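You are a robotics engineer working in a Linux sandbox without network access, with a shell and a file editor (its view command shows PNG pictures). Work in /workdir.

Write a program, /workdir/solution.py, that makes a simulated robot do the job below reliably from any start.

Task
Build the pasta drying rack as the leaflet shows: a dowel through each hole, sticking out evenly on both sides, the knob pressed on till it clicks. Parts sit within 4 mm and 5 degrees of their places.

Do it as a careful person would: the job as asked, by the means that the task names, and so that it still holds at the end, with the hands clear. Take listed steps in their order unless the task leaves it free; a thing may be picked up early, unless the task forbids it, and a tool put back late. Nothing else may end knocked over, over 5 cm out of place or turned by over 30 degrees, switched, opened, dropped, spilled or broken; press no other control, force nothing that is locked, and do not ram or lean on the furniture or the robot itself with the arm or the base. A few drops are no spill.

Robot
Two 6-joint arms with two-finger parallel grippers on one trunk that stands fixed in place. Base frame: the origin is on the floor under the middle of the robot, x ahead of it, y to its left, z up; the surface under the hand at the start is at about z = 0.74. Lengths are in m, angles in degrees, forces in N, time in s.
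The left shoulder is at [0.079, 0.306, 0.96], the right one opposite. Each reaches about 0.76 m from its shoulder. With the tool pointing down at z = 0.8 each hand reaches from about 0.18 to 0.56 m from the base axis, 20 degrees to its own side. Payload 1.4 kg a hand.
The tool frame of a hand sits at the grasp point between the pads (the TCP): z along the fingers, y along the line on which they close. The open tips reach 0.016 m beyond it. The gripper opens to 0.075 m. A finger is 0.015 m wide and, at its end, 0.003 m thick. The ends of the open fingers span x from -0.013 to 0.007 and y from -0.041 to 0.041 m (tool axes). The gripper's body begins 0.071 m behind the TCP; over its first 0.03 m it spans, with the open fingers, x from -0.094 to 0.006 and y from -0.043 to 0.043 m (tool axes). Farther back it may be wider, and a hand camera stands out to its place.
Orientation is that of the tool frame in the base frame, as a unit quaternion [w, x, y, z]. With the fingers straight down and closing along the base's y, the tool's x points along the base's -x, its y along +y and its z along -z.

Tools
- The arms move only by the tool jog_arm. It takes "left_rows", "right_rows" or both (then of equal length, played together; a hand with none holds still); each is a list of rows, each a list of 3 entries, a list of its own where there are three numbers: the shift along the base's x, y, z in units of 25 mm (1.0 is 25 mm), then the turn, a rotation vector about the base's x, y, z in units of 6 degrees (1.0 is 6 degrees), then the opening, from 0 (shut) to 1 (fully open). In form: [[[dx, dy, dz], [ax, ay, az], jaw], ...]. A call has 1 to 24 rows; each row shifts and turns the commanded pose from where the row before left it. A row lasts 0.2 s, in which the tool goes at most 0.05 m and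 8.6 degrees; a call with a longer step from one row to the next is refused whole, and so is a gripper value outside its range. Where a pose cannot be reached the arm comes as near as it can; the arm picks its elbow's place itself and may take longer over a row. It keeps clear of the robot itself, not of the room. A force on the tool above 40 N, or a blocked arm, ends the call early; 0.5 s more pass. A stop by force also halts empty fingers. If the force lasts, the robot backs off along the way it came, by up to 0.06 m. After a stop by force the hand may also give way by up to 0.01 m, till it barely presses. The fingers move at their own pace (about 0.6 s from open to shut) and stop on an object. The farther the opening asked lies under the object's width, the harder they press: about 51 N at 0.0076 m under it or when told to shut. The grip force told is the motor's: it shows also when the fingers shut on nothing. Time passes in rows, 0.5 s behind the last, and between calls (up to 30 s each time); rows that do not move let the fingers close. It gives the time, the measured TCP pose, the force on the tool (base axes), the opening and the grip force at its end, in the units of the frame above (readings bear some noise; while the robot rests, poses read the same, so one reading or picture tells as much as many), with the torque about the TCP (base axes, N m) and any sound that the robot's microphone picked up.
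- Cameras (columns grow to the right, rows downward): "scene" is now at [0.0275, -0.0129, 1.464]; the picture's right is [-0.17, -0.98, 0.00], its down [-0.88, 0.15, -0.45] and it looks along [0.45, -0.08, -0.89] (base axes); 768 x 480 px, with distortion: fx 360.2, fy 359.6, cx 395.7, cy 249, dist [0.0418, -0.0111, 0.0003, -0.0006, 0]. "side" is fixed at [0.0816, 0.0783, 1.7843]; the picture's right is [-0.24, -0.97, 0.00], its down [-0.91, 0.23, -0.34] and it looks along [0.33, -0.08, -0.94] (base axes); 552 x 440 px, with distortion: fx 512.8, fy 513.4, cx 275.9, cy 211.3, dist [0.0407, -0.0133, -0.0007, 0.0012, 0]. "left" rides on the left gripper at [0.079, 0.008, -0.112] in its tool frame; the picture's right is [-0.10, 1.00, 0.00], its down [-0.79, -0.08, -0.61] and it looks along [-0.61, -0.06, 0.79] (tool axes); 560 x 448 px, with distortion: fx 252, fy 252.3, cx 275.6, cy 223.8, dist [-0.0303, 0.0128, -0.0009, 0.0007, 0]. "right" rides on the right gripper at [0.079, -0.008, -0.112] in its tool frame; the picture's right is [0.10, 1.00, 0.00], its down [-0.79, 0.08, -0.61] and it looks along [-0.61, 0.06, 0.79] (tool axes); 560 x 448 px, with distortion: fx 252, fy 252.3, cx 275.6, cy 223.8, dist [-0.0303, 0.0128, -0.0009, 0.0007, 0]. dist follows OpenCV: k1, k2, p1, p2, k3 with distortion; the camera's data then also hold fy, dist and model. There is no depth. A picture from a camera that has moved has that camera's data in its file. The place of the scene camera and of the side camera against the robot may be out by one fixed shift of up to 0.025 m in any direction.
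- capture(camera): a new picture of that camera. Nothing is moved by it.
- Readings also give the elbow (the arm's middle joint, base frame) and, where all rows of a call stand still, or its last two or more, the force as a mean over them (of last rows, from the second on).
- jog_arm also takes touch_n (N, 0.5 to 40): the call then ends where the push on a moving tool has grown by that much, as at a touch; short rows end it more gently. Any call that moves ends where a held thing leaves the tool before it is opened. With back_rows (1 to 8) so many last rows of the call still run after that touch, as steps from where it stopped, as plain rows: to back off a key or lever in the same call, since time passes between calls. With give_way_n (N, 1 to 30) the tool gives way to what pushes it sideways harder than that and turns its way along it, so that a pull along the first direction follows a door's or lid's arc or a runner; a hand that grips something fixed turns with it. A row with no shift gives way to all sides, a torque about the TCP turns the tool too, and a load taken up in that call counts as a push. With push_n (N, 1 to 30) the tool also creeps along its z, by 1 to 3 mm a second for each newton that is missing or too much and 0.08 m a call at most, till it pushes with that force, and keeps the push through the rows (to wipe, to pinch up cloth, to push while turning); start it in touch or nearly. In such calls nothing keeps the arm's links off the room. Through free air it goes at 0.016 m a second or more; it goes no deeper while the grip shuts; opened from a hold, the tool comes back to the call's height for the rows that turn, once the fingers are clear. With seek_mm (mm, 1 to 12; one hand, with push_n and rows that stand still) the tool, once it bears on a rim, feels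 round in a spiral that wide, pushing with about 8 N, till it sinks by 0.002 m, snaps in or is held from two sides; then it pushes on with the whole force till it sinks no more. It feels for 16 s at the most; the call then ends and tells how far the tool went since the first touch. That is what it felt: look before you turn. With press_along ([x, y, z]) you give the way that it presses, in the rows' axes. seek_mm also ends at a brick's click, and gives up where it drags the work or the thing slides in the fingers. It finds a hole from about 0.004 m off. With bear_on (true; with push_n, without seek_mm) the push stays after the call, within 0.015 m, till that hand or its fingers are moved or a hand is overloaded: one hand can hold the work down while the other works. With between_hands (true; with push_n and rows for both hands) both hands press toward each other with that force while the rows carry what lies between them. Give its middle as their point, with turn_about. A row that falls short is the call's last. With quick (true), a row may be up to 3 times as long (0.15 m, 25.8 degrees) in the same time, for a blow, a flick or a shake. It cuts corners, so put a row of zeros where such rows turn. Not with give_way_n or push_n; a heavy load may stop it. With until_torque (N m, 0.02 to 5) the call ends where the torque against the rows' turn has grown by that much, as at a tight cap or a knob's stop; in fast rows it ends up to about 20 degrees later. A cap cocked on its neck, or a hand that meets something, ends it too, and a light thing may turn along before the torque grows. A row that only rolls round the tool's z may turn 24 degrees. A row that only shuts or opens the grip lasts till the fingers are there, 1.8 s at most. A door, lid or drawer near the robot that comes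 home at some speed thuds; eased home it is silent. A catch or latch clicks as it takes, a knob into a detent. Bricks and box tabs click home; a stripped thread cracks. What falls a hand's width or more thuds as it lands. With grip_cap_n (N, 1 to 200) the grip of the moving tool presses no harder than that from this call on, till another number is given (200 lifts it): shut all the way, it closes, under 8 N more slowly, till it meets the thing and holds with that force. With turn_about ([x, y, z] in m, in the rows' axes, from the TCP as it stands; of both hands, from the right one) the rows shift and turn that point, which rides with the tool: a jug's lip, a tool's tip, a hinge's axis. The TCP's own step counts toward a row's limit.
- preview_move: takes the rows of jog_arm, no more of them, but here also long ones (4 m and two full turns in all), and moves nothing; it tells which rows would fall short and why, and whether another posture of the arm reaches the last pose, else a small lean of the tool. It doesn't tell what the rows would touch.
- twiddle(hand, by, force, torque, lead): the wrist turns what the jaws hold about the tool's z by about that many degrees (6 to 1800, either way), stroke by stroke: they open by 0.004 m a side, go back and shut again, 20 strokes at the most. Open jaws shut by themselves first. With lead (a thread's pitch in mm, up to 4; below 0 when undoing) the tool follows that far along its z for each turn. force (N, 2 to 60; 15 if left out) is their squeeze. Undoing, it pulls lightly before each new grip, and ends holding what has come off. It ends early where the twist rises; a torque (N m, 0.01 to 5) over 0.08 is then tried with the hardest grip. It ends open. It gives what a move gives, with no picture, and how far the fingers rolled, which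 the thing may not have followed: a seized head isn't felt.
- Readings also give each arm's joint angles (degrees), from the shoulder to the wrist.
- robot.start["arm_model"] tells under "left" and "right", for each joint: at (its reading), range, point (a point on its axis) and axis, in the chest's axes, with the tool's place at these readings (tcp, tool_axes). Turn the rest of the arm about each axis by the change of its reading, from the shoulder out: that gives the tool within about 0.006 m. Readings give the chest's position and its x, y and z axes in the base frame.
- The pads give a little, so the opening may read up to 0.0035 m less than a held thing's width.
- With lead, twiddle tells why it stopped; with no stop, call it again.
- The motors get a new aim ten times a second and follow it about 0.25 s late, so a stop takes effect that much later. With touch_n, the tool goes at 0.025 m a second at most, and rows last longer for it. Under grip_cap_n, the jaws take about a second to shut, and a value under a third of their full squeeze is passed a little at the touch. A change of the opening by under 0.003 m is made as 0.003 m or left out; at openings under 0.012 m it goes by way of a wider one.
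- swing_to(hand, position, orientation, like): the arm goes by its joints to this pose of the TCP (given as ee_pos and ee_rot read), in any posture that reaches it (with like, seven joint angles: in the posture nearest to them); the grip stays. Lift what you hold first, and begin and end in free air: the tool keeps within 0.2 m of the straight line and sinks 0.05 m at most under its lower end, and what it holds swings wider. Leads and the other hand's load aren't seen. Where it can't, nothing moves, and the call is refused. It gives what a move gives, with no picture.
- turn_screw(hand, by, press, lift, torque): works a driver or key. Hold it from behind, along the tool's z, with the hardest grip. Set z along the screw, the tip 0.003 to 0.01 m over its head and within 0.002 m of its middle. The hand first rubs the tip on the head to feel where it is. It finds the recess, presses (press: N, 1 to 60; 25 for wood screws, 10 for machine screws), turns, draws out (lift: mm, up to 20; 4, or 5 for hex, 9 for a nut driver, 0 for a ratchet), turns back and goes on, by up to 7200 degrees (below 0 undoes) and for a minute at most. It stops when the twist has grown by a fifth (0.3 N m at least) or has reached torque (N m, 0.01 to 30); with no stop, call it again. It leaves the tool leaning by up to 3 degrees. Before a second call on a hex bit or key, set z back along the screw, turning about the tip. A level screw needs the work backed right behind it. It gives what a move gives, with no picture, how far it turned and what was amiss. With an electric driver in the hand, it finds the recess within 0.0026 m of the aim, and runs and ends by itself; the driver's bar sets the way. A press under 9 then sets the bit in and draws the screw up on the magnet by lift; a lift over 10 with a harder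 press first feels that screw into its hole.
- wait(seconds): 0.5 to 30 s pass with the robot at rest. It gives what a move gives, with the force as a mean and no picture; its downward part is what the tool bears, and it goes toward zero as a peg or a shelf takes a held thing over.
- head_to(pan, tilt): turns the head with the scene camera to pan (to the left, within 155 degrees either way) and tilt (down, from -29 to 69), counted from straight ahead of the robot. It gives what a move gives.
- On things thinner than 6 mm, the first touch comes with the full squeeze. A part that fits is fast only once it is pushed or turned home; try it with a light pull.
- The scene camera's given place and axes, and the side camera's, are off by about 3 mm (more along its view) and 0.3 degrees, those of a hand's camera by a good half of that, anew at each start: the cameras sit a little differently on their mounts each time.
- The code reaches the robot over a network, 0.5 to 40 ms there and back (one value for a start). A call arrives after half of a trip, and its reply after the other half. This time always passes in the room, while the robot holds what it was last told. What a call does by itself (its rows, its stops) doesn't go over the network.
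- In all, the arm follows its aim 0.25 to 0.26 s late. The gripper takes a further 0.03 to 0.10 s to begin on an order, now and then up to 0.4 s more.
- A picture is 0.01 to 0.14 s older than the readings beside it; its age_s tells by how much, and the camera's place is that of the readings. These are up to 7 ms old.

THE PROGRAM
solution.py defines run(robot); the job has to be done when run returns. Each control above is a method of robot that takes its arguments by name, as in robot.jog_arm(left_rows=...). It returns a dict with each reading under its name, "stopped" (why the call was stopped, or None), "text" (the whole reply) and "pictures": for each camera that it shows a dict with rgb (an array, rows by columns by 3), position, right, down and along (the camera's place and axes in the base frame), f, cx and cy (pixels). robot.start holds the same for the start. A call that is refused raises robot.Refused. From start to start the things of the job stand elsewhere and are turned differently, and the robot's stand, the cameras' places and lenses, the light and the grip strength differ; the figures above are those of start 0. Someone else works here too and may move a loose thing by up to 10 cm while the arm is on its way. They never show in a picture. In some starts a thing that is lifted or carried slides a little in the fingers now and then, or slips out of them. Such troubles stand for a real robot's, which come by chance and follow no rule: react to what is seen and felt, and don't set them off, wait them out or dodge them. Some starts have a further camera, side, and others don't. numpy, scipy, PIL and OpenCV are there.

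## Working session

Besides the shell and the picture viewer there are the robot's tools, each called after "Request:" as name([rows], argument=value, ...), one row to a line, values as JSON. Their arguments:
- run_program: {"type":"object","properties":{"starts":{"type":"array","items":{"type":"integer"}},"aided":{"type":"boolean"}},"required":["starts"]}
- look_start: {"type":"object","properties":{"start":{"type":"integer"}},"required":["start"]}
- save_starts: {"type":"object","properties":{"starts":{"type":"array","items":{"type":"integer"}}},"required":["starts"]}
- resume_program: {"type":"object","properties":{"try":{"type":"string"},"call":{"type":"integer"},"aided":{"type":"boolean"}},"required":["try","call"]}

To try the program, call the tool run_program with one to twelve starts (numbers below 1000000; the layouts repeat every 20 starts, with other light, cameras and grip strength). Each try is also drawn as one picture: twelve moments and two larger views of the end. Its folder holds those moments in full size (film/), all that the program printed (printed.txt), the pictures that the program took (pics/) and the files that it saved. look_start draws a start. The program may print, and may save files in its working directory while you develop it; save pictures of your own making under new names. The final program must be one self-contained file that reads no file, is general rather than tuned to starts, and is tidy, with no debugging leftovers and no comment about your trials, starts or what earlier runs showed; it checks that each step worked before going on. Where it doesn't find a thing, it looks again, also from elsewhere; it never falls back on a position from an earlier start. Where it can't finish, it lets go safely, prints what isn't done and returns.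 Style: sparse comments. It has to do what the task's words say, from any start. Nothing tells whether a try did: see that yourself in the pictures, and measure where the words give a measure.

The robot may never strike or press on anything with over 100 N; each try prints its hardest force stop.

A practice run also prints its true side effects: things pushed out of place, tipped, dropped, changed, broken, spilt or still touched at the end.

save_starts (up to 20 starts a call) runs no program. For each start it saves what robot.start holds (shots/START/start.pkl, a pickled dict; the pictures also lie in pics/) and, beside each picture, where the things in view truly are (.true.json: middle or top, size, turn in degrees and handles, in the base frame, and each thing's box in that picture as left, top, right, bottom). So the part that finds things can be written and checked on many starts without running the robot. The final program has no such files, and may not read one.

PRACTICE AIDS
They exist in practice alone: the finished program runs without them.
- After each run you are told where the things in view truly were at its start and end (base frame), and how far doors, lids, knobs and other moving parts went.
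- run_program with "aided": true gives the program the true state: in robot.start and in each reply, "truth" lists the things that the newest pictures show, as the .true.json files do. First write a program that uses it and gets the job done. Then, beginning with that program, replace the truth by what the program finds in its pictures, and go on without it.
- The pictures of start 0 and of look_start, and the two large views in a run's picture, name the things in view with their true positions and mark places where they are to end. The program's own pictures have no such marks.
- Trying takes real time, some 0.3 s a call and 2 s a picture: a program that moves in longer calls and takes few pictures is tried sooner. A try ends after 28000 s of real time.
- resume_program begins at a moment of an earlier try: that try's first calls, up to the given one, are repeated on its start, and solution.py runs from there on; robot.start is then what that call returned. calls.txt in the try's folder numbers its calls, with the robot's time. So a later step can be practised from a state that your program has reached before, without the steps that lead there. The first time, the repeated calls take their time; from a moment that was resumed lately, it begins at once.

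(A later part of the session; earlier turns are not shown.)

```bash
        body, how = arm.load, HANDLING[arm.load.shape]
        arm.go(shift(HOVER * Z) @ place @ inv(body.T))
        self.slacken(body, [2, 0.5, 2], 1.5)
        self.observe([self.picture(arm), self.picture()], [body])
        arm.settle(shift(0.015 * Z) @ place @ inv(body.T), 0.002)
        arm.line(shift(-0.002 * Z) @ place @ inv(body.T), 0.005)
        body.parent, body.T = None, place
        self.belief.forget(body, spread([3, 3, 0.5], [0.1, 0.1, 2]))
        arm.grip(how.opening)
        arm.shift(HOVER * Z)
        self.confirm([arm], [body])

    def fetch(self, bodies, host, seats):
        """Get one of the bodies into a hand so that it can reach a seat."""
        for _ in range(4):
            plan, held = self.plan(bodies, host, seats), [arm for arm in self.arms if arm.load in bodies]
            if held and plan.comfort > 0:
                return plan
            if held:
                self.put_down(held[0], self.homes[held[0].load])
            elif plan.comfort > 0:
                self.pick(plan)
        raise Trouble(f'the {HANDLING[bodies[0].shape].name} cannot be brought to its place')

    def release(self, arm, host):
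        body = arm.load
        self.belief.attach(body, host)
        arm.grip(HANDLING[body.shape].opening)
        arm.shift(-0.04 * arm.T[:3, 2], 0.012)
        self.jostle()

    def watch(self, arm, points, way, poses):
        """Bring the other hand's camera to two places, at right angles round the way in and clear of these poses."""
        eye = arm.other
        Q, places = eye.viewpoints(points, 0.15, 0.32, arm.beads(arm.joints(poses), HANDLING[arm.load.shape].opening))
        if not len(Q):
            raise Trouble(f'the {eye.side} camera has no place to look from')
        sides = unit(places - points[0])
        across = unit(np.cross(sides, way))
        worth = -3 * norm(places - points[0], axis=1) - 2 * (sides @ way + 0.2) ** 2
        angle = norm(np.cross(across[:, None], across), axis=2)
        k = eye.visit(Q, worth + (worth + 1.5 * angle).max(1) + 0.2 * sides[:, 2] - 0.1 * travel(Q, eye.q))
        yield
        eye.visit(Q, worth + 1.5 * angle[k] - 0.1 * travel(Q, eye.q))
        yield

    def enter(self, plan, host, sights):
        """Line the held body up with its seat and start it in; sights are points to keep in view, from the mouth."""
        arm, body, how = plan.arm, plan.body, HANDLING[plan.body.shape]
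        cameras = [arm.other, arm] if body.shape is KNOB else [arm.other]
        bodies = [body, host] + [self.foot] * (host is self.post)

        def goal(short):
            return host.world @ plan.seat @ shift(-np.multiply.outer(how.depth + short, how.way))

        def miss(short):
            return apply(goal(short), how.tip) - apply(body.world, how.tip)

        arm.other.park()
        arm.go(goal(STANDOFF) @ inv(body.T))
        for _ in range(3):
            way, mouth = goal(0)[:3, :3] @ how.way, apply(goal(0), how.tip)
            poses = goal(np.linspace(-how.depth, STANDOFF, 5)) @ inv(body.T)
            poses = np.concatenate([poses, poses[:1] @ shift(-0.04 * Z)])
            self.slacken(body, [2, 0.5, 2], [0.5, 1.5, 0.7])
            self.jostle()
            for _ in self.watch(arm, mouth + np.array([way * a + Z * b for a, b in sights]), way, poses):
                views = self.confirm(cameras, bodies)
                if body.shape is DOWEL:
                    self.slacken(body, [2, 0, 2], 0)
                    self.choose(views, body, body.T @ shift(np.outer([0, -0.008, 0.008, -0.016, 0.016], X)), bodies[1:])
                for _ in range(2):
                    if norm(gap(goal(0), body.world)[3:]) > rad(0.7) or norm(miss(0.01)) > 0.004:
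                        arm.line(goal(0.01) @ inv(body.T))
                        self.confirm(cameras, bodies)
            for _ in range(7):
                arm.shift(miss(0.0025), 0.004)
                self.confirm(cameras, bodies)
                if norm(np.cross(miss(0.0025), way)) < 0.0008 and norm(miss(0.0025)) < 0.002:
                    break
            t, side = np.arange(1, 21)[:, None], unit(np.cross(way, X + Z))
            stir = np.cos(1.25 * t) * side + np.sin(1.25 * t) * np.cross(way, side)
            arm.play(shift(0.00045 * t * way + 0.0005 * np.minimum(np.minimum(t, 20 - t), 3) * stir) @ arm.aim, 0)
            arm.shift(min(0.011, how.depth / 2) * way, 0.002)
            self.jostle()
            self.slacken(body, 0.2, 0.2)
            self.confirm(cameras, bodies)
            if -miss(0) @ way > min(0.008, how.depth / 2):
                return way
            arm.shift(-0.025 * way, 0.006)
        raise Trouble(f'the {how.name} would not go in')

    # The steps

    def get_ready(self):
        for arm in self.arms:
            arm.park()
        self.call('head_to', pan=-5, tilt=58)
        self.call('wait', seconds=0.5)

    def clear_knob(self, spot):
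        """Move the knob if it lies where the foot goes or where the finished rack would bar the way to it."""
        if self.knob.parent is None and self.knob_comfort(spot, self.knob.T) > 6:
            return
        (near, right), (far, left) = self.area
        places = shift([[x, y, TABLE + KNOB_RADIUS] for x in np.arange(max(near, 0.2), far, 0.02) for y in np.arange(right, left, 0.02)])
        others = [b for b in self.things if b is not self.knob]
        places = places[Obstacles(others + self.fixtures[1:] + self.rests).distance(carried(places, KNOB.beads)) > 0.02]
        best, chosen = 3, None
        for place in places[np.argsort(norm(places[:, :3, 3] - self.knob.place, axis=1))]:
            comfort = self.knob_comfort(spot, place)
            if comfort > best:
                comfort = min(comfort, self.plan([self.knob], None, place @ HANDLING[KNOB].turns).comfort)
            if comfort > best:
                best, chosen = comfort, place
            if best > 8:
                break
        if chosen is not None:
            plan = self.fetch([self.knob], None, chosen @ HANDLING[KNOB].turns)
            self.put_down(plan.arm, plan.seat)

    def place_foot(self):
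        for arm in self.arms:
            if arm.load:
                self.put_down(arm, self.homes[arm.load])
        spot = self.choose_spot()
        stay = spot is self.foot.T
        self.clear_knob(spot)
        if not stay:
            plan = self.fetch([self.foot], None, spot @ spin(Z, [0, 180]))
            self.put_down(plan.arm, plan.seat)
            if norm(gap(self.foot.T, plan.seat) * [1, 1, 1, 0, 0, 0.1]) > 0.012:
                raise Trouble('the foot came to stand off its spot')

    def set_post(self):
        if self.post.parent is self.foot:
            return
        plan = self.fetch([self.post], self.foot, SEATED)
        arm, bodies = plan.arm, [self.post, self.foot]
        self.enter(plan, self.foot, [(0, 0), (0, 0.07)])
        for _ in range(4):
            arm.shift(-0.008 * Z, 0.003)
            self.jostle()
            self.slacken(self.post, 0.5, 0.3)
            self.confirm([arm.other], bodies)
            if gap(self.post.world, self.foot.world @ plan.seat)[2] < 0.0015:
                break
        else:
            arm.shift(0.06 * Z, 0.008)
            raise Trouble('the post sticks in the foot')
        arm.shift(gap(arm.told, arm.aim)[2] * Z)
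        self.release(arm, self.foot)
        self.post.T = plan.seat
        self.belief.forget(self.post, spread([0.5, 0.5, 0.3], 1))
        self.confirm([arm.other], bodies)

    def offset(self, k):
        """The move that would leave the dowel in hole k sticking out evenly."""
        axis = self.post.world[:3, :3] @ hole_axis(k)
        return axis * ((apply(self.post.world, HOLES[k] * Z) - self.holes[k].place) @ axis)

    def stroke(self, arm, k):
        """Slide the held dowel to the middle, let go, and look at it."""
        dowel = self.holes[k] = arm.load
        bodies, level = [dowel, self.post, self.foot], [1, 1, 0]
        try:
            for _ in range(12):
                d = self.offset(k) * level
                if norm(d) < 0.001:
                    break
                arm.shift(unit(d) * min(norm(d), 0.035), 0.006)
                self.jostle()
                self.slacken(dowel, 0.3, 0.15)
                self.confirm([arm.other], bodies)
        finally:
            if arm.load and norm(self.offset(k)) < 0.1:
                self.release(arm, self.post)
            else:
                back, self.holes[k] = -self.offset(k) * level, None
                if arm.load:
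                    arm.shift(unit(back) * (0.175 - norm(back)), 0.008)
        if self.holes[k]:
            self.belief.loosen(dowel, spread([2, 0.3, 0.3], [0, 0.5, 0.5], dowel.T[:3, :3]))
            self.confirm([arm.other, None], bodies)

    def thread(self, k):
        if self.holes[k] is None:
            plan = self.fetch(self.spare_dowels(), self.post, threaded(k))
            self.enter(plan, self.post, [(0, 0), (-0.06, 0), (0, -0.03)])
            self.stroke(plan.arm, k)
        if self.holes[k] is None or norm(self.offset(k)) > 0.0025:
            raise Trouble(f'dowel {k + 1} is not in the middle')

    def press_knob(self):
        if self.clicked:
            return
        plan = self.fetch([self.knob], self.post, CAPPED)
        arm, self.sounds = plan.arm, []
        self.enter(plan, self.post, [(0.008, 0), (0.05, 0)])
        steady = arm.told
        try:
            for _ in range(14):
                if any(word in ''.join(self.sounds) for word in ('snap', 'click')):
                    self.clicked = True
                    break
                arm.bear(-3 * Z, steady)
        finally:
            arm.shift(gap(arm.told, arm.aim), 0.008)
            if arm.load and not self.clicked:
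                arm.shift(0.03 * Z, 0.006)
        if not self.clicked:
            raise Trouble('the knob did not click')
        self.release(arm, self.post)

    def attempt(self, step, *arguments):
        for tries_left in range(4, -1, -1):
            try:
                return step(*arguments)
            except Trouble:
                if not tries_left:
                    raise
            with suppress(Trouble):
                self.recover()

    def recover(self):
        self.call('wait', seconds=1.5)
        with suppress(Slipped):
            self.feel()
        for arm in self.arms:
            try:
                arm.park()
            except Trouble:
                arm.back_off()
        self.survey()

    def build(self):
        self.attempt(self.get_ready)
        self.attempt(self.survey)
        self.attempt(self.calibrate)
        self.attempt(self.furnish)
        self.attempt(self.place_foot)
        self.attempt(self.set_post)
        for k in range(len(HOLES)):
            self.attempt(self.thread, k)
        self.attempt(self.press_knob)
        self.attempt(self.survey)


def run(robot):
    job = Job(robot)
    try:
        job.build()
    except Trouble as trouble:
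        print('Not done:', trouble)
E
cat > dev/mk.sh <<'E'
#!/bin/bash
cd /workdir; cat src/[a-f]_*.py > solution.py; for f in "$@"; do cat dev/$f.py >> solution.py; done
E
chmod +x dev/mk.sh
cat > dev/off2.py <<'E'
import pickle,sys,time,json,glob
exec(''.join(open(f).read() for f in sorted(glob.glob('/workdir/src/[a-f]_*.py'))))
exec(open('/workdir/dev/util.py').read())
class Fake:
    Refused=KeyError
    def __init__(s,n): s.start=pickle.load(open(f'/workdir/shots/{n}/start.pkl','rb'))
def truth(n):
    T={}
    for f in sorted(glob.glob(f'/workdir/shots/{n}/pics/*.true.json')):
        for o in json.load(open(f))['things']: T[(o['name'],tuple(np.round(o['centre'],3)))]=o
    return list(T.values())
FRONT={0:.585,9:.68,10:.66,11:.53,17:.63}
def staged(n):
    j=Job(Fake(n)); k=0; front=FRONT.get(n)
    for o in truth(n):
        c=np.array(o['centre']); m=o['name']
        if m=='rack foot': j.foot.T=pose(turn(Z,o['yaw']),[*c[:2],TABLE])
        if m=='rack post': R=turn(Z,o['yaw']+90)@LYING; j.post.T=pose(R,c-R@[0,0,.141])
        if m=='red knob': j.knob.T=shift(c)
        if m=='long dowel': j.dowels[k].T=pose(turn(Z,o['yaw']),c); k+=1
        if m=='leaflet': front=c[0]-.093
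    j.missing=[]
    for a in j.arms: a.update(a.chain.forward(PARKED)[0]); a.aim=a.told
    j.picture=lambda a=None:None; j.observe=lambda *a:[]
    globals()['find_leaflet']=lambda v:(1,shift([front,0,TABLE]))
    j.furnish(); j.front=front
    return j
E
cat > dev/an18.py <<'E'
exec(open('/workdir/dev/off2.py').read())
for n in map(int,sys.argv[1:]):
    j=staged(n); t=time.time(); spot=j.choose_spot(); t=time.time()-t
    s='%2d front %.3f spot %s %4.0f move %3.0f c%.0f knob %.0f %.0fs |'%(n,j.front,spot[:2,3],deg(np.arctan2(spot[1,0],spot[0,0])),1e3*norm(spot[:3,3]-j.foot.place),j.rehearse(spot,-99),j.knob_comfort(spot,j.knob.T),t)
    p=j.plan([j.foot],None,spot@spin(Z,[0,180])); s+=' F%s%.0f'%(p.arm.side[0] if p.arm else '-',p.comfort)
    j.foot.T=spot; j.knob.T=shift(-Z)
    for k in range(-1,8):
        host,bodies,seats=(j.foot,[j.post],SEATED) if k<0 else (j.post,j.spare_dowels(),threaded(k))
        p=j.plan(bodies,host,seats)
        if not p.body: s+=' FAIL'; break
        p.body.parent,p.body.T=host,p.seat; c=p.arm.side[0]
        s+=' %s%.0f'%(c.upper() if k>=0 and p.body.world[0,0]<0 else c,p.comfort)
    print(s,flush=True)
E
export OMP_NUM_THREADS=1 OPENBLAS_NUM_THREADS=1; (timeout 560 python3 dev/an18.py $(seq 0 9) > v/m1.txt 2>&1 & timeout 560 python3 dev/an18.py $(seq 10 19) > v/m2.txt 2>&1; wait); cat v/m1.txt v/m2.txt
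```

```text
 0 front 0.585 spot [ 0.448 -0.145]   45 move  79 c13 knob 13 2s | Fr20 l9 r13 r13 r13 r13 L13 R13 L13 R13
 1 front 0.541 spot [ 0.367 -0.096]   45 move  39 c11 knob -99 2s | Fr15 l7 L8 R13 L13 R13 L13 R13 L13 R13
 2 front 0.492 spot [ 0.31  -0.176]   45 move  57 c10 knob -99 2s | Fr20 l6 R13 R13 L13 R13 L13 R13 R11 R13
 3 front 0.530 spot [ 0.301 -0.052]   84 move   0 c-8 knob -99 0s | Fl20 l-2 R13 L-12 R9 R9 L5 L12 L7 R7
 4 front 0.490 spot [ 0.31  -0.023]   45 move  46 c9 knob -99 1s | Fr20 l5 L13 R13 L13 R13 L13 R13 L13 R13
 5 front 0.488 spot [ 0.32  -0.137]   45 move  54 c6 knob -99 3s | Fr-7 l10 R2 R13 L13 R13 L13 R13 L13 R13
 6 front 0.531 spot [ 0.35  -0.133]   45 move  41 c14 knob -99 3s | Fr5 l10 L13 R13 L13 R13 L13 R13 L13 R13
 7 front 0.486 spot [ 0.31 -0.04]   45 move  44 c10 knob -99 2s | Fl16 l6 L9 R13 L13 R13 L13 R13 L13 R8
 8 front 0.586 spot [ 0.37  -0.024]   45 move  71 c14 knob -99 3s | Fr-5 l10 L13 R13 L13 R13 L13 R13 L13 R13
 9 front 0.680 spot [ 0.568 -0.059]   45 move  10 c0 knob 2 1s | Fr12 l-4 r13 l13 r13 l13 r13 l13 r13 l13
10 front 0.660 spot [ 0.456 -0.109]  -94 move   0 c-19 knob -99 1s | Fr20 l-23 R13 r-1 R13 r13 L13 r13 L13 l13
11 front 0.530 spot [ 0.314 -0.156]   45 move   9 c14 knob -99 3s | Fr20 l10 L13 R13 L13 R13 L13 R13 L13 R13
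12 front 0.601 spot [0.416 0.035]   45 move  47 c14 knob 2 1s | Fl20 l10 L13 R13 L13 R13 L13 R13 L13 R13
13 front 0.588 spot [ 0.423 -0.038]   45 move  42 c14 knob -99 2s | Fl-7 l10 L13 R13 L13 R13 L13 R13 L13 r13
14 front 0.501 spot [ 0.33  -0.087]   45 move  52 c9 knob -99 2s | Fr20 l10 L5 R13 L13 R13 L13 R13 L13 R13
15 front 0.591 spot [ 0.377 -0.032]   45 move  26 c14 knob -99 1s | Fr20 l10 L13 R13 L13 R13 L13 R13 L13 R13
16 front 0.524 spot [ 0.341 -0.135]   45 move  10 c12 knob -99 5s | Fr20 l8 L13 R13 L13 R13 L13 R13 L13 R13
17 front 0.630 spot [ 0.511 -0.044]   45 move  17 c10 knob 13 1s | Fr20 l6 r13 l13 l13 l13 r13 l13 r13 l9
18 front 0.632 spot [ 0.416 -0.015]   45 move  70 c8 knob -99 1s | Fr20 l4 L13 R13 r13 l13 r13 l13 r13 l13
19 front 0.490 spot [ 0.31  -0.083]   45 move  36 c10 knob -99 2s | Fr20 l6 L13 R13 L13 R13 L13 R13 L13 R13
```

```bash
cd /workdir; ls; wc -l src/*
```

```text
dev
pics
runs
shots
solution.py
src
start0
v
  131 src/a_kin.py
  453 src/b_vision.py
   92 src/c_find.py
  282 src/d_arm.py
  187 src/e_rig.py
  443 src/f_job.py
 1588 total
```

```bash
cd /workdir; cat src/a_kin.py src/b_vision.py
```

```text
"""Builds the pasta drying rack: one hand carries each part while the other hand's camera guides it in."""
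from collections import namedtuple
from contextlib import contextmanager, suppress

import cv2
import numpy as np
from scipy.spatial.transform import Rotation

X, Y, Z = np.eye(3)
DOWN = np.diag([-1.0, 1.0, -1.0])
rad, deg, norm, inv = np.radians, np.degrees, np.linalg.norm, np.linalg.inv


# ---------------------------------------------------------------- poses and kinematics

def unit(v):
    return v / (norm(v, axis=-1, keepdims=True) + 1e-12)


def skew(v):
    return np.array([[0, -v[2], v[1]], [v[2], 0, -v[0]], [-v[1], v[0], 0]])


def rot(w):
    w = np.array(w, float)
    return Rotation.from_rotvec(w.reshape(-1, 3)).as_matrix().reshape(w.shape + (3,))


def rotvec(R):
    return Rotation.from_matrix(R.reshape(-1, 3, 3)).as_rotvec().reshape(R.shape[:-1])


def turn(axis, degrees):
    return rot(np.multiply.outer(rad(degrees), axis))


def flip(R):
    return R.swapaxes(-1, -2)


def pose(R=None, p=(0, 0, 0)):
    R, p = np.eye(3) if R is None else R, np.asarray(p, float)
    T = np.zeros(np.broadcast_shapes(R.shape[:-2], p.shape[:-1]) + (4, 4))
    T[..., :3, :3], T[..., :3, 3], T[..., 3, 3] = R, p, 1
    return T


def shift(p):
    return pose(None, p)


def spin(axis, degrees):
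    return pose(turn(axis, degrees))


def apply(T, P):
    P = np.asarray(P, float)
    if P.ndim == 1:
        return T[..., :3, :3] @ P + T[..., :3, 3]
    return P @ flip(T[..., :3, :3]) + T[..., None, :3, 3]


def frame(x, y, z, p):
    u, _, vt = np.linalg.svd(np.c_[x, y, z])
    return pose(u @ vt, p)


def nudge(T, d):
    """T shifted by d[:3] and turned about its own origin by d[3:], both in the parent's axes."""
    return pose(rot(d[..., 3:]) @ T[..., :3, :3], T[..., :3, 3] + d[..., :3])


def gap(A, B):
    """The nudge that takes B to A."""
    return np.concatenate([A[..., :3, 3] - B[..., :3, 3], rotvec(A[..., :3, :3] @ flip(B[..., :3, :3]))], -1)


def wrap(a):
    return (a + np.pi) % (2 * np.pi) - np.pi


class Chain:
    """Kinematics of one arm; its joints are numbered 0 to 5."""

    def __init__(self, model, chest):
        j = [0, 1, 3, 4, 5, 6]
        self.q0, self.limits = rad(model['at'])[j], rad(model['range'])[j]
        self.points = np.array(model['point'])[j] + chest
        self.axes = unit(np.array(model['axis'])[j])
        self.tool = frame(*model['tool_axes'], np.array(model['tcp']) + chest)
        self.base, self.sign = self.points[0], np.sign(self.axes[0, 2])
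        T, P, _ = self.forward(rad([0, 0, 90, 0, 90, 0]))
        self.shoulder = P[1] - self.base
        self.upper, self.fore = norm((P[2] - P[1])[::2]), norm((P[3] - P[2])[::2])
        self.crook = np.arctan2(*(P[3] - P[2])[::-2])
        self.link = P[4, 0] - P[3, 0]
        self.wrist = apply(inv(T), P[3] + self.link * X)

    def forward(self, q):
        """The tool's pose, and a point on each joint's axis with its direction."""
        T, P, A = shift(np.zeros(q.shape[:-1] + (3,))), [], []
        for j, (p, a) in enumerate(zip(self.points, self.axes)):
            P.append(apply(T, p))
            A.append(T[..., :3, :3] @ a)
            d, K = (q[..., j] - self.q0[j])[..., None, None], skew(a)
            R = np.eye(3) + np.sin(d) * K + (1 - np.cos(d)) * (K @ K)
            T = T @ pose(R, p - R @ p)
        return T @ self.tool, np.stack(P, -2), np.stack(A, -2)

    def jacobian(self, q):
        T, P, A = self.forward(q)
        return flip(np.concatenate([np.cross(A, T[..., None, :3, 3] - P), A], -1))

    def inverse(self, T):
        x, y, z = np.moveaxis(apply(T, self.wrist) - self.base, -1, 0)
        yaw = np.arctan2(y, x)
        R = turn(Z, -deg(yaw)) @ T[..., :3, :3]
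        pitch, lean = np.arctan2(-R[..., 2, 2], R[..., 0, 2]), np.arcsin(np.clip(R[..., 1, 2], -1, 1))
        rest = flip(turn(Y, deg(pitch)) @ turn(Z, deg(lean))) @ R
        r = np.hypot(x, y) - self.link * np.cos(pitch) - self.shoulder[0]
        h = z + self.link * np.sin(pitch) - self.shoulder[2]
        bend = np.arccos(np.clip((r * r + h * h - self.upper ** 2 - self.fore ** 2) / (2 * self.upper * self.fore), -1, 1))
        q1 = np.arctan2(r, h) - np.arctan2(self.fore * np.sin(bend), self.upper + self.fore * np.cos(bend))
        q2 = bend + self.crook
        return np.stack([self.sign * yaw, q1, q2, wrap(pitch - q1 - q2 + np.pi / 2), np.pi / 2 - self.sign * lean,
                         self.sign * np.arctan2(rest[..., 1, 0], -rest[..., 2, 0])], -1)

    def margin(self, q):
        """Degrees to the nearest joint limit, straight elbow or folded wrist."""
        m = np.minimum(q - self.limits[:, 0], self.limits[:, 1] - q).min(-1)
        return deg(np.minimum(m, np.minimum(q[..., 2] - self.crook - rad(20), rad(75) - abs(q[..., 4] - np.pi / 2))))


# ---------------------------------------------------------------- parts and their edges

TABLE = 0.74
FOOT_HALF, FOOT_HEIGHT, MORTISE_HALF = (0.085, 0.065), 0.03, (0.0145, 0.0095)
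POST_HALF, TENON, TENON_HALF, POST_TOP, PIN, PIN_RADIUS = 0.014, 0.022, 0.009, 0.272, 0.010, 0.004
HOLES, HOLE_RADIUS = 0.084 + 0.024 * np.arange(8), 0.0054
DOWEL_HALF, DOWEL_RADIUS, KNOB_RADIUS, COLLAR_RADIUS = 0.14, 0.005, 0.016, 0.0092
WOOD, PALE, RED, DARK, LIGHT = range(5)


def edge_rows(P, T, N1, N2, colour, depth, weight):
    """One row per sample: point, tangent, the normals of both faces, colour, breadth of the faces, weight."""
    n = len(P)
    return np.hstack([np.broadcast_to(v, (n, 3)) for v in (P, T, N1, N2)] + [np.tile([colour, depth, weight], (n, 1))])


def line(a, b, N1, N2, colour, depth, step, weight=1.0):
    a, b = np.asarray(a, float), np.asarray(b, float)
    n = max(3, int(norm(b - a) / step))
    s = np.linspace(0.002, norm(b - a) - 0.002, n)[:, None]
    return edge_rows(a + unit(b - a) * s, unit(b - a), N1, N2, colour, depth, weight)


def ring(centre, normal, radius, colour, depth, inward=False, n=16):
    u = unit(np.cross(normal, X if abs(normal[0]) < 0.8 else Y))
    a = np.arange(n)[:, None] * 2 * np.pi / n
    out = np.cos(a) * u + np.sin(a) * np.cross(normal, u)
    return edge_rows(centre + radius * out, np.cross(normal, out), normal, -out if inward else out, colour, depth, 1.0)


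def box_edges(lo, hi, step):
    rows, size = [], hi - lo
    for k in range(3):
        i, j = (k + 1) % 3, (k + 2) % 3
        for si in (-1, 1):
            for sj in (-1, 1):
                a = np.where(si * np.eye(3)[i] + sj * np.eye(3)[j] > 0, hi, lo)
                rows.append(line(a, a + size[k] * np.eye(3)[k], si * np.eye(3)[i], sj * np.eye(3)[j],
                                 WOOD, min(size[i], size[j]), step if size[k] > 0.05 else 0.004))
    return np.vstack(rows)


class Shape:
    """Fixed edges plus boxes (lo, hi), rods (a, b, radius) and balls (centre, radius)."""

    def __init__(self, rims=(), cuts=(), boxes=(), rods=(), balls=()):
        self.rims, self.cuts, self.boxes, self.rods, self.balls = list(rims), list(cuts), boxes, rods, balls
        self.swell = 1.0 if rods else 0.5 if balls else 0.2
        self.solids = ([(lo, hi, 0.0) for lo, hi in boxes] + list(rods) + [(c, c, r) for c, r in balls])
        beads = []
        for lo, hi, r in self.solids:
            r, inset = r or 0.7 * min(hi - lo), 0 if r else min(hi - lo) / 2
            grid = [np.linspace(a + inset, b - inset, int((b - a - 2 * inset) / 0.024 + 1.9)) for a, b in zip(lo, hi)]
            beads += [[*p, r] for p in np.stack(np.meshgrid(*grid), -1).reshape(-1, 3)]
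        self.beads = np.array(beads)

    def edges(self, eye, focal):
        """The samples that face the eye; columns 6 to 8 then point away from the material."""
        out = []
        for rows, cut in [(r, False) for r in self.rims] + [(r, True) for r in self.cuts]:
            v = eye - rows[:, :3]
            c1, c2 = (unit(v) * rows[:, 6:9]).sum(1), (unit(v) * rows[:, 9:12]).sum(1)
            rows, scale = rows.copy(), rows[:, 13] * focal / norm(v, axis=1)
            if cut:
                seen = c1 * scale > 2.0
                rows[:, 6:9] = rows[:, 9:12]
            else:
                front, back = np.maximum(c1, c2) * scale, np.minimum(c1, c2) * scale
                seen = (front > 2.0) & ((back < 0.3) | (back > 3.0) & (rows[:, 12] == WOOD))
                rows[:, 14] *= np.where(back > 3.0, 0.6, np.where(np.minimum(abs(c1), abs(c2)) * scale < 3.5, 0.5, 1))
                rows[:, 6:9] += rows[:, 9:12]
            out.append(rows[seen])
        for a, b, radius in self.rods:
            side = unit(np.cross(b - a, eye - a))
            off = np.cross(unit(b - a), np.cross(eye - a, unit(b - a)))
            k = min(radius / norm(off), 0.9)
            for s in (-1, 1):
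                n = s * side * np.sqrt(1 - k * k) + k * unit(off)
                out.append(line(a + radius * n, b + radius * n, n, n, PALE, 2 * radius, 0.005))
        for centre, radius in self.balls:
            k = radius / norm(eye - centre)
            rows = ring(centre + k * k * (eye - centre), unit(eye - centre), radius * np.sqrt(1 - k * k), RED, radius, n=48)
            rows[:, 6:9] = rows[:, 9:12]
            out.append(rows[rows[:, 2] > centre[2] - 0.75 * radius])
        return np.vstack(out)

    def hides(self, eye, P, margin):
        d, hidden = P - eye, np.zeros(len(P), bool)
        for lo, hi in self.boxes:
            t = (np.array([lo - margin, hi + margin])[:, None] - eye) / np.where(abs(d) < 1e-9, 1e-9, d)
            enter, leave = t.min(0).max(1), t.max(0).min(1)
            hidden |= (enter < leave) & (enter < 1) & (leave > 0)
        for a, b, radius in list(self.rods) + [(c, c + 1e-6 * X, r) for c, r in self.balls]:
            e, w = b - a, eye - a
            dd, de = (d * d).sum(1), d @ e
            s = np.clip((dd * (w @ e) - de * (d @ w)) / (dd * (e @ e) - de * de + 1e-18), 0, 1)
            t = np.clip((s * de - d @ w) / dd, 0, 1)
            hidden |= norm(w + t[:, None] * d - s[:, None] * e, axis=1) < radius + margin
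        return hidden


def hole_axis(k):
    return Y if k % 2 == 0 else X


def make_shapes():
    lo, hi = np.array([-FOOT_HALF[0], -FOOT_HALF[1], 0]), np.array([*FOOT_HALF, FOOT_HEIGHT])
    rim = box_edges(lo, hi, 0.008)
    rim[rim[:, 2] < 0.001, 14] = 0.4
    a, b, top = MORTISE_HALF[0] * X, MORTISE_HALF[1] * Y, FOOT_HEIGHT * Z
    cuts = [line(top + s * u - v, top + s * u + v, Z, -s * unit(u), WOOD, 0.018, 0.0025)
            for u, v in ((a, b), (b, a)) for s in (-1, 1)]
    foot = Shape([rim], [np.vstack(cuts)], [(lo, hi)])
    body = np.array([-POST_HALF, -POST_HALF, TENON]), np.array([POST_HALF, POST_HALF, POST_TOP])
    tenon = np.array([-TENON_HALF, -POST_HALF, 0]), np.array([TENON_HALF, POST_HALF, TENON])
    rim, low = box_edges(*body, 0.005), box_edges(*tenon, 0.004)
    rim = rim[(rim[:, 2] > TENON + 0.001) | (abs(rim[:, 0]) > POST_HALF - 0.001)]
    cuts = [ring(z * Z + s * POST_HALF * hole_axis(k), s * hole_axis(k), HOLE_RADIUS, WOOD, 0.009, True)
            for k, z in enumerate(HOLES) for s in (-1, 1)]
    post = Shape([rim, low[low[:, 2] < TENON - 0.001]], [np.vstack(cuts)], [body, tenon])
    ends = [ring(s * DOWEL_HALF * X, s * X, DOWEL_RADIUS - 0.0003, PALE, 0.03) for s in (-1, 1)]
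    dowel = Shape(ends, rods=[(-DOWEL_HALF * X, DOWEL_HALF * X, DOWEL_RADIUS)])
    collar = ring(-KNOB_RADIUS * Z, -Z, COLLAR_RADIUS, RED, 0.02, n=28)
    return foot, post, dowel, Shape([collar], balls=[(np.zeros(3), KNOB_RADIUS)])


FOOT, POST, DOWEL, KNOB = make_shapes()


# ---------------------------------------------------------------- fitting poses to pictures

def spread(mm, degrees, R=None):
    """Covariance of a nudge from its deviations along the columns of R."""
    C = np.diag(np.r_[np.ones(3) * mm / 1000, np.ones(3) * rad(degrees)] ** 2 + 1e-12)
    B = np.kron(np.eye(2), np.eye(3) if R is None else R)
    return B @ C @ B.T


def ramp(v, lo, hi):
    return np.clip((v - lo) / (hi - lo), 0, 1)


def camera_pose(pic):
    return frame(pic['right'], pic['down'], pic['along'], pic['position'])


def sight(eye, P, beads):
    """By how much the lines from the eye to the points miss the spheres."""
    eye = eye[..., None, :]
    d, c = P - eye, beads[..., :3] - eye
    along, length = d @ flip(c), (d * d).sum(-1)[..., None]
    t = np.clip(along / length, 0, 1)
    miss = np.sqrt(np.maximum((c * c).sum(-1)[..., None, :] - 2 * t * along + t * t * length, 0))
    return (miss - beads[..., None, :, 3]).min(-1)


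class Body:
    """A pose in its parent's frame."""

    def __init__(self, T, parent=None, shape=None):
        self.T, self.parent, self.shape, self.basis = T, parent, shape, np.eye(6)

    @property
    def world(self):
        return self.T if self.parent is None else self.parent.world @ self.T

    @property
    def place(self):
        return self.world[:3, 3]

    def rides_on(self, other):
        return self.parent is not None and (self.parent is other or self.parent.rides_on(other))

    def step(self, d):
        self.T = nudge(self.T, d)


class Flange(Body):
    """The end of an arm; what is unknown about it are the offsets of the joints' readings."""

    def __init__(self, chain):
        super().__init__(np.eye(4))
        self.chain, self.q, self.offsets = chain, chain.q0, np.zeros(6)

    def step(self, d):
        self.offsets = self.offsets + d
        self.T, self.basis = self.chain.forward(self.q + self.offsets)[0], self.chain.jacobian(self.q + self.offsets)


class View:
    """A picture, its colour classes and the body that stands for its camera."""

    def __init__(self, pic, eye, beads, gain=1.0):
        self.eye, self.beads = eye, beads
        self.f, self.c = np.array([pic['f'], pic.get('fy', pic['f'])]), np.array([pic['cx'], pic['cy']])
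        self.dist = np.array(pic.get('dist', np.zeros(5)), float)
        self.rgb = cv2.GaussianBlur((np.asarray(pic['rgb'])[..., :3] * gain).astype(np.float32), (0, 0), 0.7)
        self.size = np.array(self.rgb.shape[1::-1])
        log = np.log(self.rgb + 4)
        a, b = log[..., 0] - log[..., 1], log[..., 1] - log[..., 2]
        warm, top = a - 0.45 * b, self.rgb.max(2)
        red = ramp(a - 1.2 * b, 0.22, 0.38)
        wood = ramp(warm, 0.07, 0.14) * (1 - ramp(a - 1.2 * b, 0.3, 0.45))
        pale = ramp(b, 0.12, 0.2) * (1 - ramp(warm, 0.07, 0.14)) * ramp(top, 45, 70) * ramp(a, -0.04, -0.01)
        dark = (1 - ramp(top, 95, 120)) * (1 - ramp(a + b, 0.22, 0.32))
        light = ramp(top, 90, 120) * (1 - ramp(abs(a - 0.03) + abs(b - 0.1), 0.1, 0.18))
        self.log, self.kinds = log, np.dstack([wood, pale, red, dark, light]).astype(np.float32)
        self.found = {}

    def project(self, P):
        C = apply(inv(self.eye.world), P)
        z = np.maximum(C[..., 2], 1e-3)
        x, y = C[..., 0] / z, C[..., 1] / z
        k1, k2, p1, p2, k3 = self.dist
        r2 = np.minimum(x * x + y * y, 2.5)
        s = 1 + r2 * (k1 + r2 * (k2 + r2 * k3))
        return np.stack([x * s + 2 * p1 * x * y + p2 * (r2 + 2 * x * x),
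                         y * s + p1 * (r2 + 2 * y * y) + 2 * p2 * x * y], -1) * self.f + self.c

    def rays(self, uv):
        K = np.array([[self.f[0], 0, self.c[0]], [0, self.f[1], self.c[1]], [0, 0, 1]])
        n = cv2.undistortPoints(np.array(uv, float).reshape(-1, 1, 2), K, self.dist)[:, 0]
        return unit(np.c_[n, np.ones(len(n))] @ self.eye.world[:3, :3].T)

    def sees(self, P):
        return sight(self.eye.place, P, self.beads) > -0.004

    def within(self, uv, border=0):
        return ((uv >= border) & (uv <= self.size - 1 - border)).all(-1)

    @staticmethod
    def sample(image, uv, mode=cv2.INTER_LINEAR):
        return cv2.remap(image, uv.astype(np.float32), None, mode, borderMode=cv2.BORDER_REPLICATE)


class Outline:
    """The edge samples of one body that a view should show."""

    def __init__(self, view, body, others, border=4):
        self.view, self.body = view, body
        eye, T = view.eye.world[:3, 3], body.world
        rows = body.shape.edges(apply(inv(T), eye), view.f[0])
        P = apply(T, rows[:, :3])
        keep = view.within(view.project(P), border) & ((P - eye) @ view.eye.world[:3, 2] > 0.03) & (P[:, 2] > TABLE - 0.02)
        rows, P = rows[keep], P[keep]
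        keep = np.ones(len(P), bool)
        for other in others:
            back = inv(other.world)
            margin = -0.0012 if other is body else 0.0008 + 1.2 * norm(other.world[:3, 3] - eye) / view.f[0]
            keep &= ~other.shape.hides(apply(back, eye), apply(back, P), margin)
        keep &= view.sees(P)
        rows, P = rows[keep], P[keep]
        self.points, self.colour, self.weight = rows[:, :3], rows[:, 12].astype(int), rows[:, 14]
        self.uv = view.project(P)
        along = unit(view.project(P + 1e-4 * rows[:, 3:6] @ T[:3, :3].T) - self.uv)
        out = view.project(P + 1e-4 * rows[:, 6:9] @ T[:3, :3].T) - self.uv
        n = along[:, ::-1] * [1, -1]
        self.normal = n * np.where((n * out).sum(1) < 0, -1, 1)[:, None]
        self.depth = rows[:, 13] * view.f[0] / norm(P - eye, axis=1)

    def derive(self):
        """Pixels of the samples, and their derivatives by a nudge of the body."""
        T = self.body.world
        P = apply(T, self.points)
        uv = self.view.project(P)
        D = np.stack([self.view.project(P + 1e-5 * e) - uv for e in (X, Y, Z)], -1) / 1e-5
        return uv, np.concatenate([D, np.cross((P - T[:3, 3])[:, None], D)], 2)

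    def measure(self, reach):
        """Seek each sample's edge along its normal, as far as its reach."""
        view, rows, self.reach = self.view, np.arange(len(self.uv)), reach
        s = np.arange(-np.ceil(reach.max()) - 3, np.ceil(reach.max()) + 3.01, 0.5)
        at = self.uv[:, None] + self.normal[:, None] * s[:, None]
        rgb, kinds = view.sample(view.rgb, at, cv2.INTER_CUBIC), view.sample(view.kinds, at)
        light = 255 * (np.maximum(rgb, 0) / 255) ** 1.5
        slope = norm(light[:, 5:-3] - light[:, 3:-5], axis=2)
        step = norm(np.log(np.maximum(rgb[:, 6:-2], 0) + 12) - np.log(np.maximum(rgb[:, 2:-6], 0) + 12), axis=2)
        own = kinds[rows, :, self.colour]
        inside = np.maximum(own[:, :-8], own[:, 1:-7])
        s = s[4:-4]
        peak = np.zeros(slope.shape, bool)
        peak[:, 1:-1] = (slope[:, 1:-1] >= slope[:, :-2]) & (slope[:, 1:-1] > slope[:, 2:])
        peak &= abs(s) <= reach[:, None] + 0.5
        k = np.argmax(peak * np.sqrt(np.minimum(step, 0.6)) * inside * np.exp(-0.5 * (s / reach[:, None]) ** 2), 1)
        k = np.clip(k, 1, len(s) - 2)
        a, b, c = (slope[rows, k + d] for d in (-1, 0, 1))
        offset = s[k] + 0.25 * np.clip((a - c) / (a - 2 * b + c - 1e-9), -2, 2)
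        self.seen = self.uv + self.normal * offset[:, None]
        self.good = peak[rows, k] & (inside[rows, k] > 0.4) & (step[rows, k] > 0.07)
        self.trust = self.weight * self.good * ramp(step[rows, k], 0.03, 0.2)
        self.polarity = np.clip((rgb[rows, k + 8] - rgb[rows, k]).mean(1) / 100, -1, 1)
        self.covered = kinds[:, len(s) // 2, DARK] > 0.5
        self.covered &= ~self.good

    def equations(self):
        """Normal equations for a nudge of the body. Blur and shading shift and widen an outline as a whole."""
        uv, J = self.derive()
        A = np.c_[np.einsum('ij,ijk->ik', self.normal, J), self.polarity, self.normal, np.ones(len(uv))]
        miss = ((self.seen - uv) * self.normal).sum(1)
        w = (self.trust / 0.45) ** 2 / (1 + (miss / (0.3 * self.reach)) ** 2) ** 1.5
        self.hit = self.good & (abs(miss) < 0.9)
        H, g = A.T @ (A * w[:, None]), A.T @ (w * miss)
        K = H[:6, 6:] @ inv(H[6:, 6:] + np.diag(np.array([0.2, 0.12, 0.12, self.body.shape.swell]) ** -2))
        return H[:6, :6] - K @ H[6:, :6], g[:6] - K @ g[6:]


class Belief:
    """One Gaussian over the errors of all bodies, arms and cameras: an iterated Kalman filter on picture edges."""

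    def __init__(self):
        self.slots, self.C = {}, np.zeros((0, 0))

    def forget(self, body, cov):
        if body not in self.slots:
            self.slots[body] = slice(len(self.C), len(self.C) + 6)
            self.C = np.pad(self.C, (0, 6))
        self.fade(body, 0.0, cov)
        return body

    def fade(self, body, keep, cov):
        s = self.slots[body]
        self.C[s] *= keep
        self.C[:, s] *= keep
        self.C[s, s] += cov

    def loosen(self, body, cov):
        self.fade(body, 1.0, cov)

    def jacobian(self, body, at):
        J = np.zeros((6, len(self.C)))
        while body is not None:
            if body in self.slots:
                B = np.kron(np.eye(2), body.parent.world[:3, :3] if body.parent else np.eye(3))
                B[:3, 3:] = -skew(at - body.place) @ B[3:, 3:]
                J[:, self.slots[body]] = B @ body.basis
            body = body.parent
        return J

    def between(self, body, other):
        return self.jacobian(body, body.place) - self.jacobian(other, body.place)

    def doubt(self, body, other, at):
        J = (self.jacobian(body, at) - self.jacobian(other, at))[:3]
        return np.sqrt(np.linalg.eigvalsh(J @ self.C @ J.T)[-1])

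    def tie(self, body, eye):
        """The body's place was read off this camera's picture, so it shares the camera's error."""
        J, ray, F = self.jacobian(eye, body.place), body.place - eye.place, np.eye(len(self.C))
        F[self.slots[body]][:2] += J[:2] - np.outer(ray[:2] / ray[2], J[2])
        self.C = F @ self.C @ F.T

    def attach(self, body, parent):
        T, P = body.world, parent.world if parent else np.eye(4)
        F = np.eye(len(self.C))
        F[self.slots[body]] = np.kron(np.eye(2), P[:3, :3].T) @ self.between(body, parent)
        self.C, body.parent, body.T = F @ self.C @ F.T, parent, inv(P) @ T

    def step(self, d):
        for body, s in self.slots.items():
            body.step(d[s])

    def save(self):
        return self.C.copy(), [(b, dict(vars(b))) for b in self.slots]

    def restore(self, saved):
        self.C = saved[0].copy()
        for body, values in saved[1]:
            vars(body).update(values)

    @contextmanager
    def supposing(self):
        saved = self.save()
        try:
            yield
        finally:
            self.restore(saved)

    def root(self):
        size, V = np.linalg.eigh(self.C)
        return V * np.sqrt(np.maximum(size, 0))

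    def search(self, view, bodies, others, L, rounds=6, count=700):
        """Coarse alignment: draw errors from the prior and give the draw that fits the picture best."""
        rng = np.random.default_rng(0)
        outlines = [o for o in (Outline(view, b, others, -15) for b in bodies) if len(o.uv)]
        if not outlines:
            return np.zeros(len(L))
        pick = rng.permutation(sum(len(o.uv) for o in outlines))[:260]
        J = np.concatenate([o.derive()[1] @ (self.between(o.body, view.eye) @ L) for o in outlines])[pick]
        uv, normal, colour, depth, weight = (np.concatenate([getattr(o, k) for o in outlines])[pick]
                                             for k in ('uv', 'normal', 'colour', 'depth', 'weight'))
        _, size, V = np.linalg.svd(np.einsum('ij,ijk->ik', normal, J) / np.sqrt(len(uv)), full_matrices=False)
        V, size = V[size > 0.15], size[size > 0.15]
        if not len(size) or size[0] < 1.0:
            return np.zeros(len(L))
        J = (J @ V.T).astype(np.float32)
        seeds, width = np.zeros((1, len(size))), np.full(len(size), 1.3)
        for tolerance in np.geomspace(np.clip(size[0] * 0.7, 2.0, 8.0), 1.5, rounds):
            z = np.vstack([seeds, seeds[rng.integers(len(seeds), size=count)] + rng.normal(size=(count, len(size))) * width])
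            at = uv + (z.astype(np.float32) @ J.reshape(-1, len(size)).T).reshape(len(z), -1, 2)
            inner = at - normal * np.minimum(tolerance, depth / 2)[:, None]
            outer = at + normal * np.minimum(tolerance, np.maximum(depth / 2, 2.5))[:, None]
            kinds = view.sample(view.kinds, inner)
            contrast = norm(view.sample(view.log, inner) - view.sample(view.log, outer), axis=2)
            match = np.take_along_axis(kinds, colour[None, :, None], 2)[..., 0] * ramp(contrast, 0.05, 0.4)
            match = np.where(view.within(at), np.maximum(match, 0.35 * kinds[..., DARK]), 0.35)
            score = match @ weight / weight.sum() - 0.004 * (z * z).sum(1)
            seeds = z[np.argsort(-score)[:12]]
            width = np.minimum(width, np.maximum(0.8 * tolerance / size, 0.05))
        return V.T @ seeds[0]

    def fit(self, views, bodies, others, reaches=(4, 3, 2, 1.5, 1.5)):
        """Take in what the views show of the bodies; the others only hide them."""
        L, others = self.root(), list(bodies) + [b for b in others if b not in bodies]
        n, z, free = len(L), np.zeros(len(L)), np.eye(len(L))
        for view in views:
            d = free @ self.search(view, bodies, others, L @ free)
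            self.step(L @ d)
            z += d
            H = np.linalg.inv(free @ free.T)
            for o in (Outline(view, b, others) for b in bodies):
                A = np.einsum('ij,ijk->ik', o.normal, o.derive()[1]) @ self.between(o.body, view.eye) @ L
                H += A.T @ A / (0.1 * len(A) + 1)
            free = np.linalg.cholesky(np.linalg.inv(H))
        doubt = free @ free.T
        for reach in reaches:
            outlines = [o for o in (Outline(v, b, others) for v in views for b in bodies) if len(o.uv) > 3]
            for v in views:
                v.found = {}
            for o in outlines:
                A = np.einsum('ij,ijk->ik', o.normal, o.derive()[1]) @ self.between(o.body, o.view.eye) @ L
                o.measure(np.clip(3 * np.sqrt(((A @ doubt) * A).sum(1)), reach, 10))
                o.view.found[o.body] = o
            for _ in range(2):
                H, g = np.eye(n), -z
                for o in outlines:
                    info, pull = o.equations()
                    B = self.between(o.body, o.view.eye) @ L
                    H, g = H + B.T @ info @ B, g + B.T @ pull
                d = np.linalg.solve(H, g)
                self.step(L @ d)
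                z += d
            doubt = inv(H)
        self.C = L @ doubt @ L.T
        return z @ z


def support(views, body):
    """How many of a body's samples lie on edges of the pictures, and how many are in sight."""
    outlines = [v.found[body] for v in views if body in v.found]
    return sum(o.weight @ o.hit for o in outlines), sum(o.weight @ ~o.covered for o in outlines)
```

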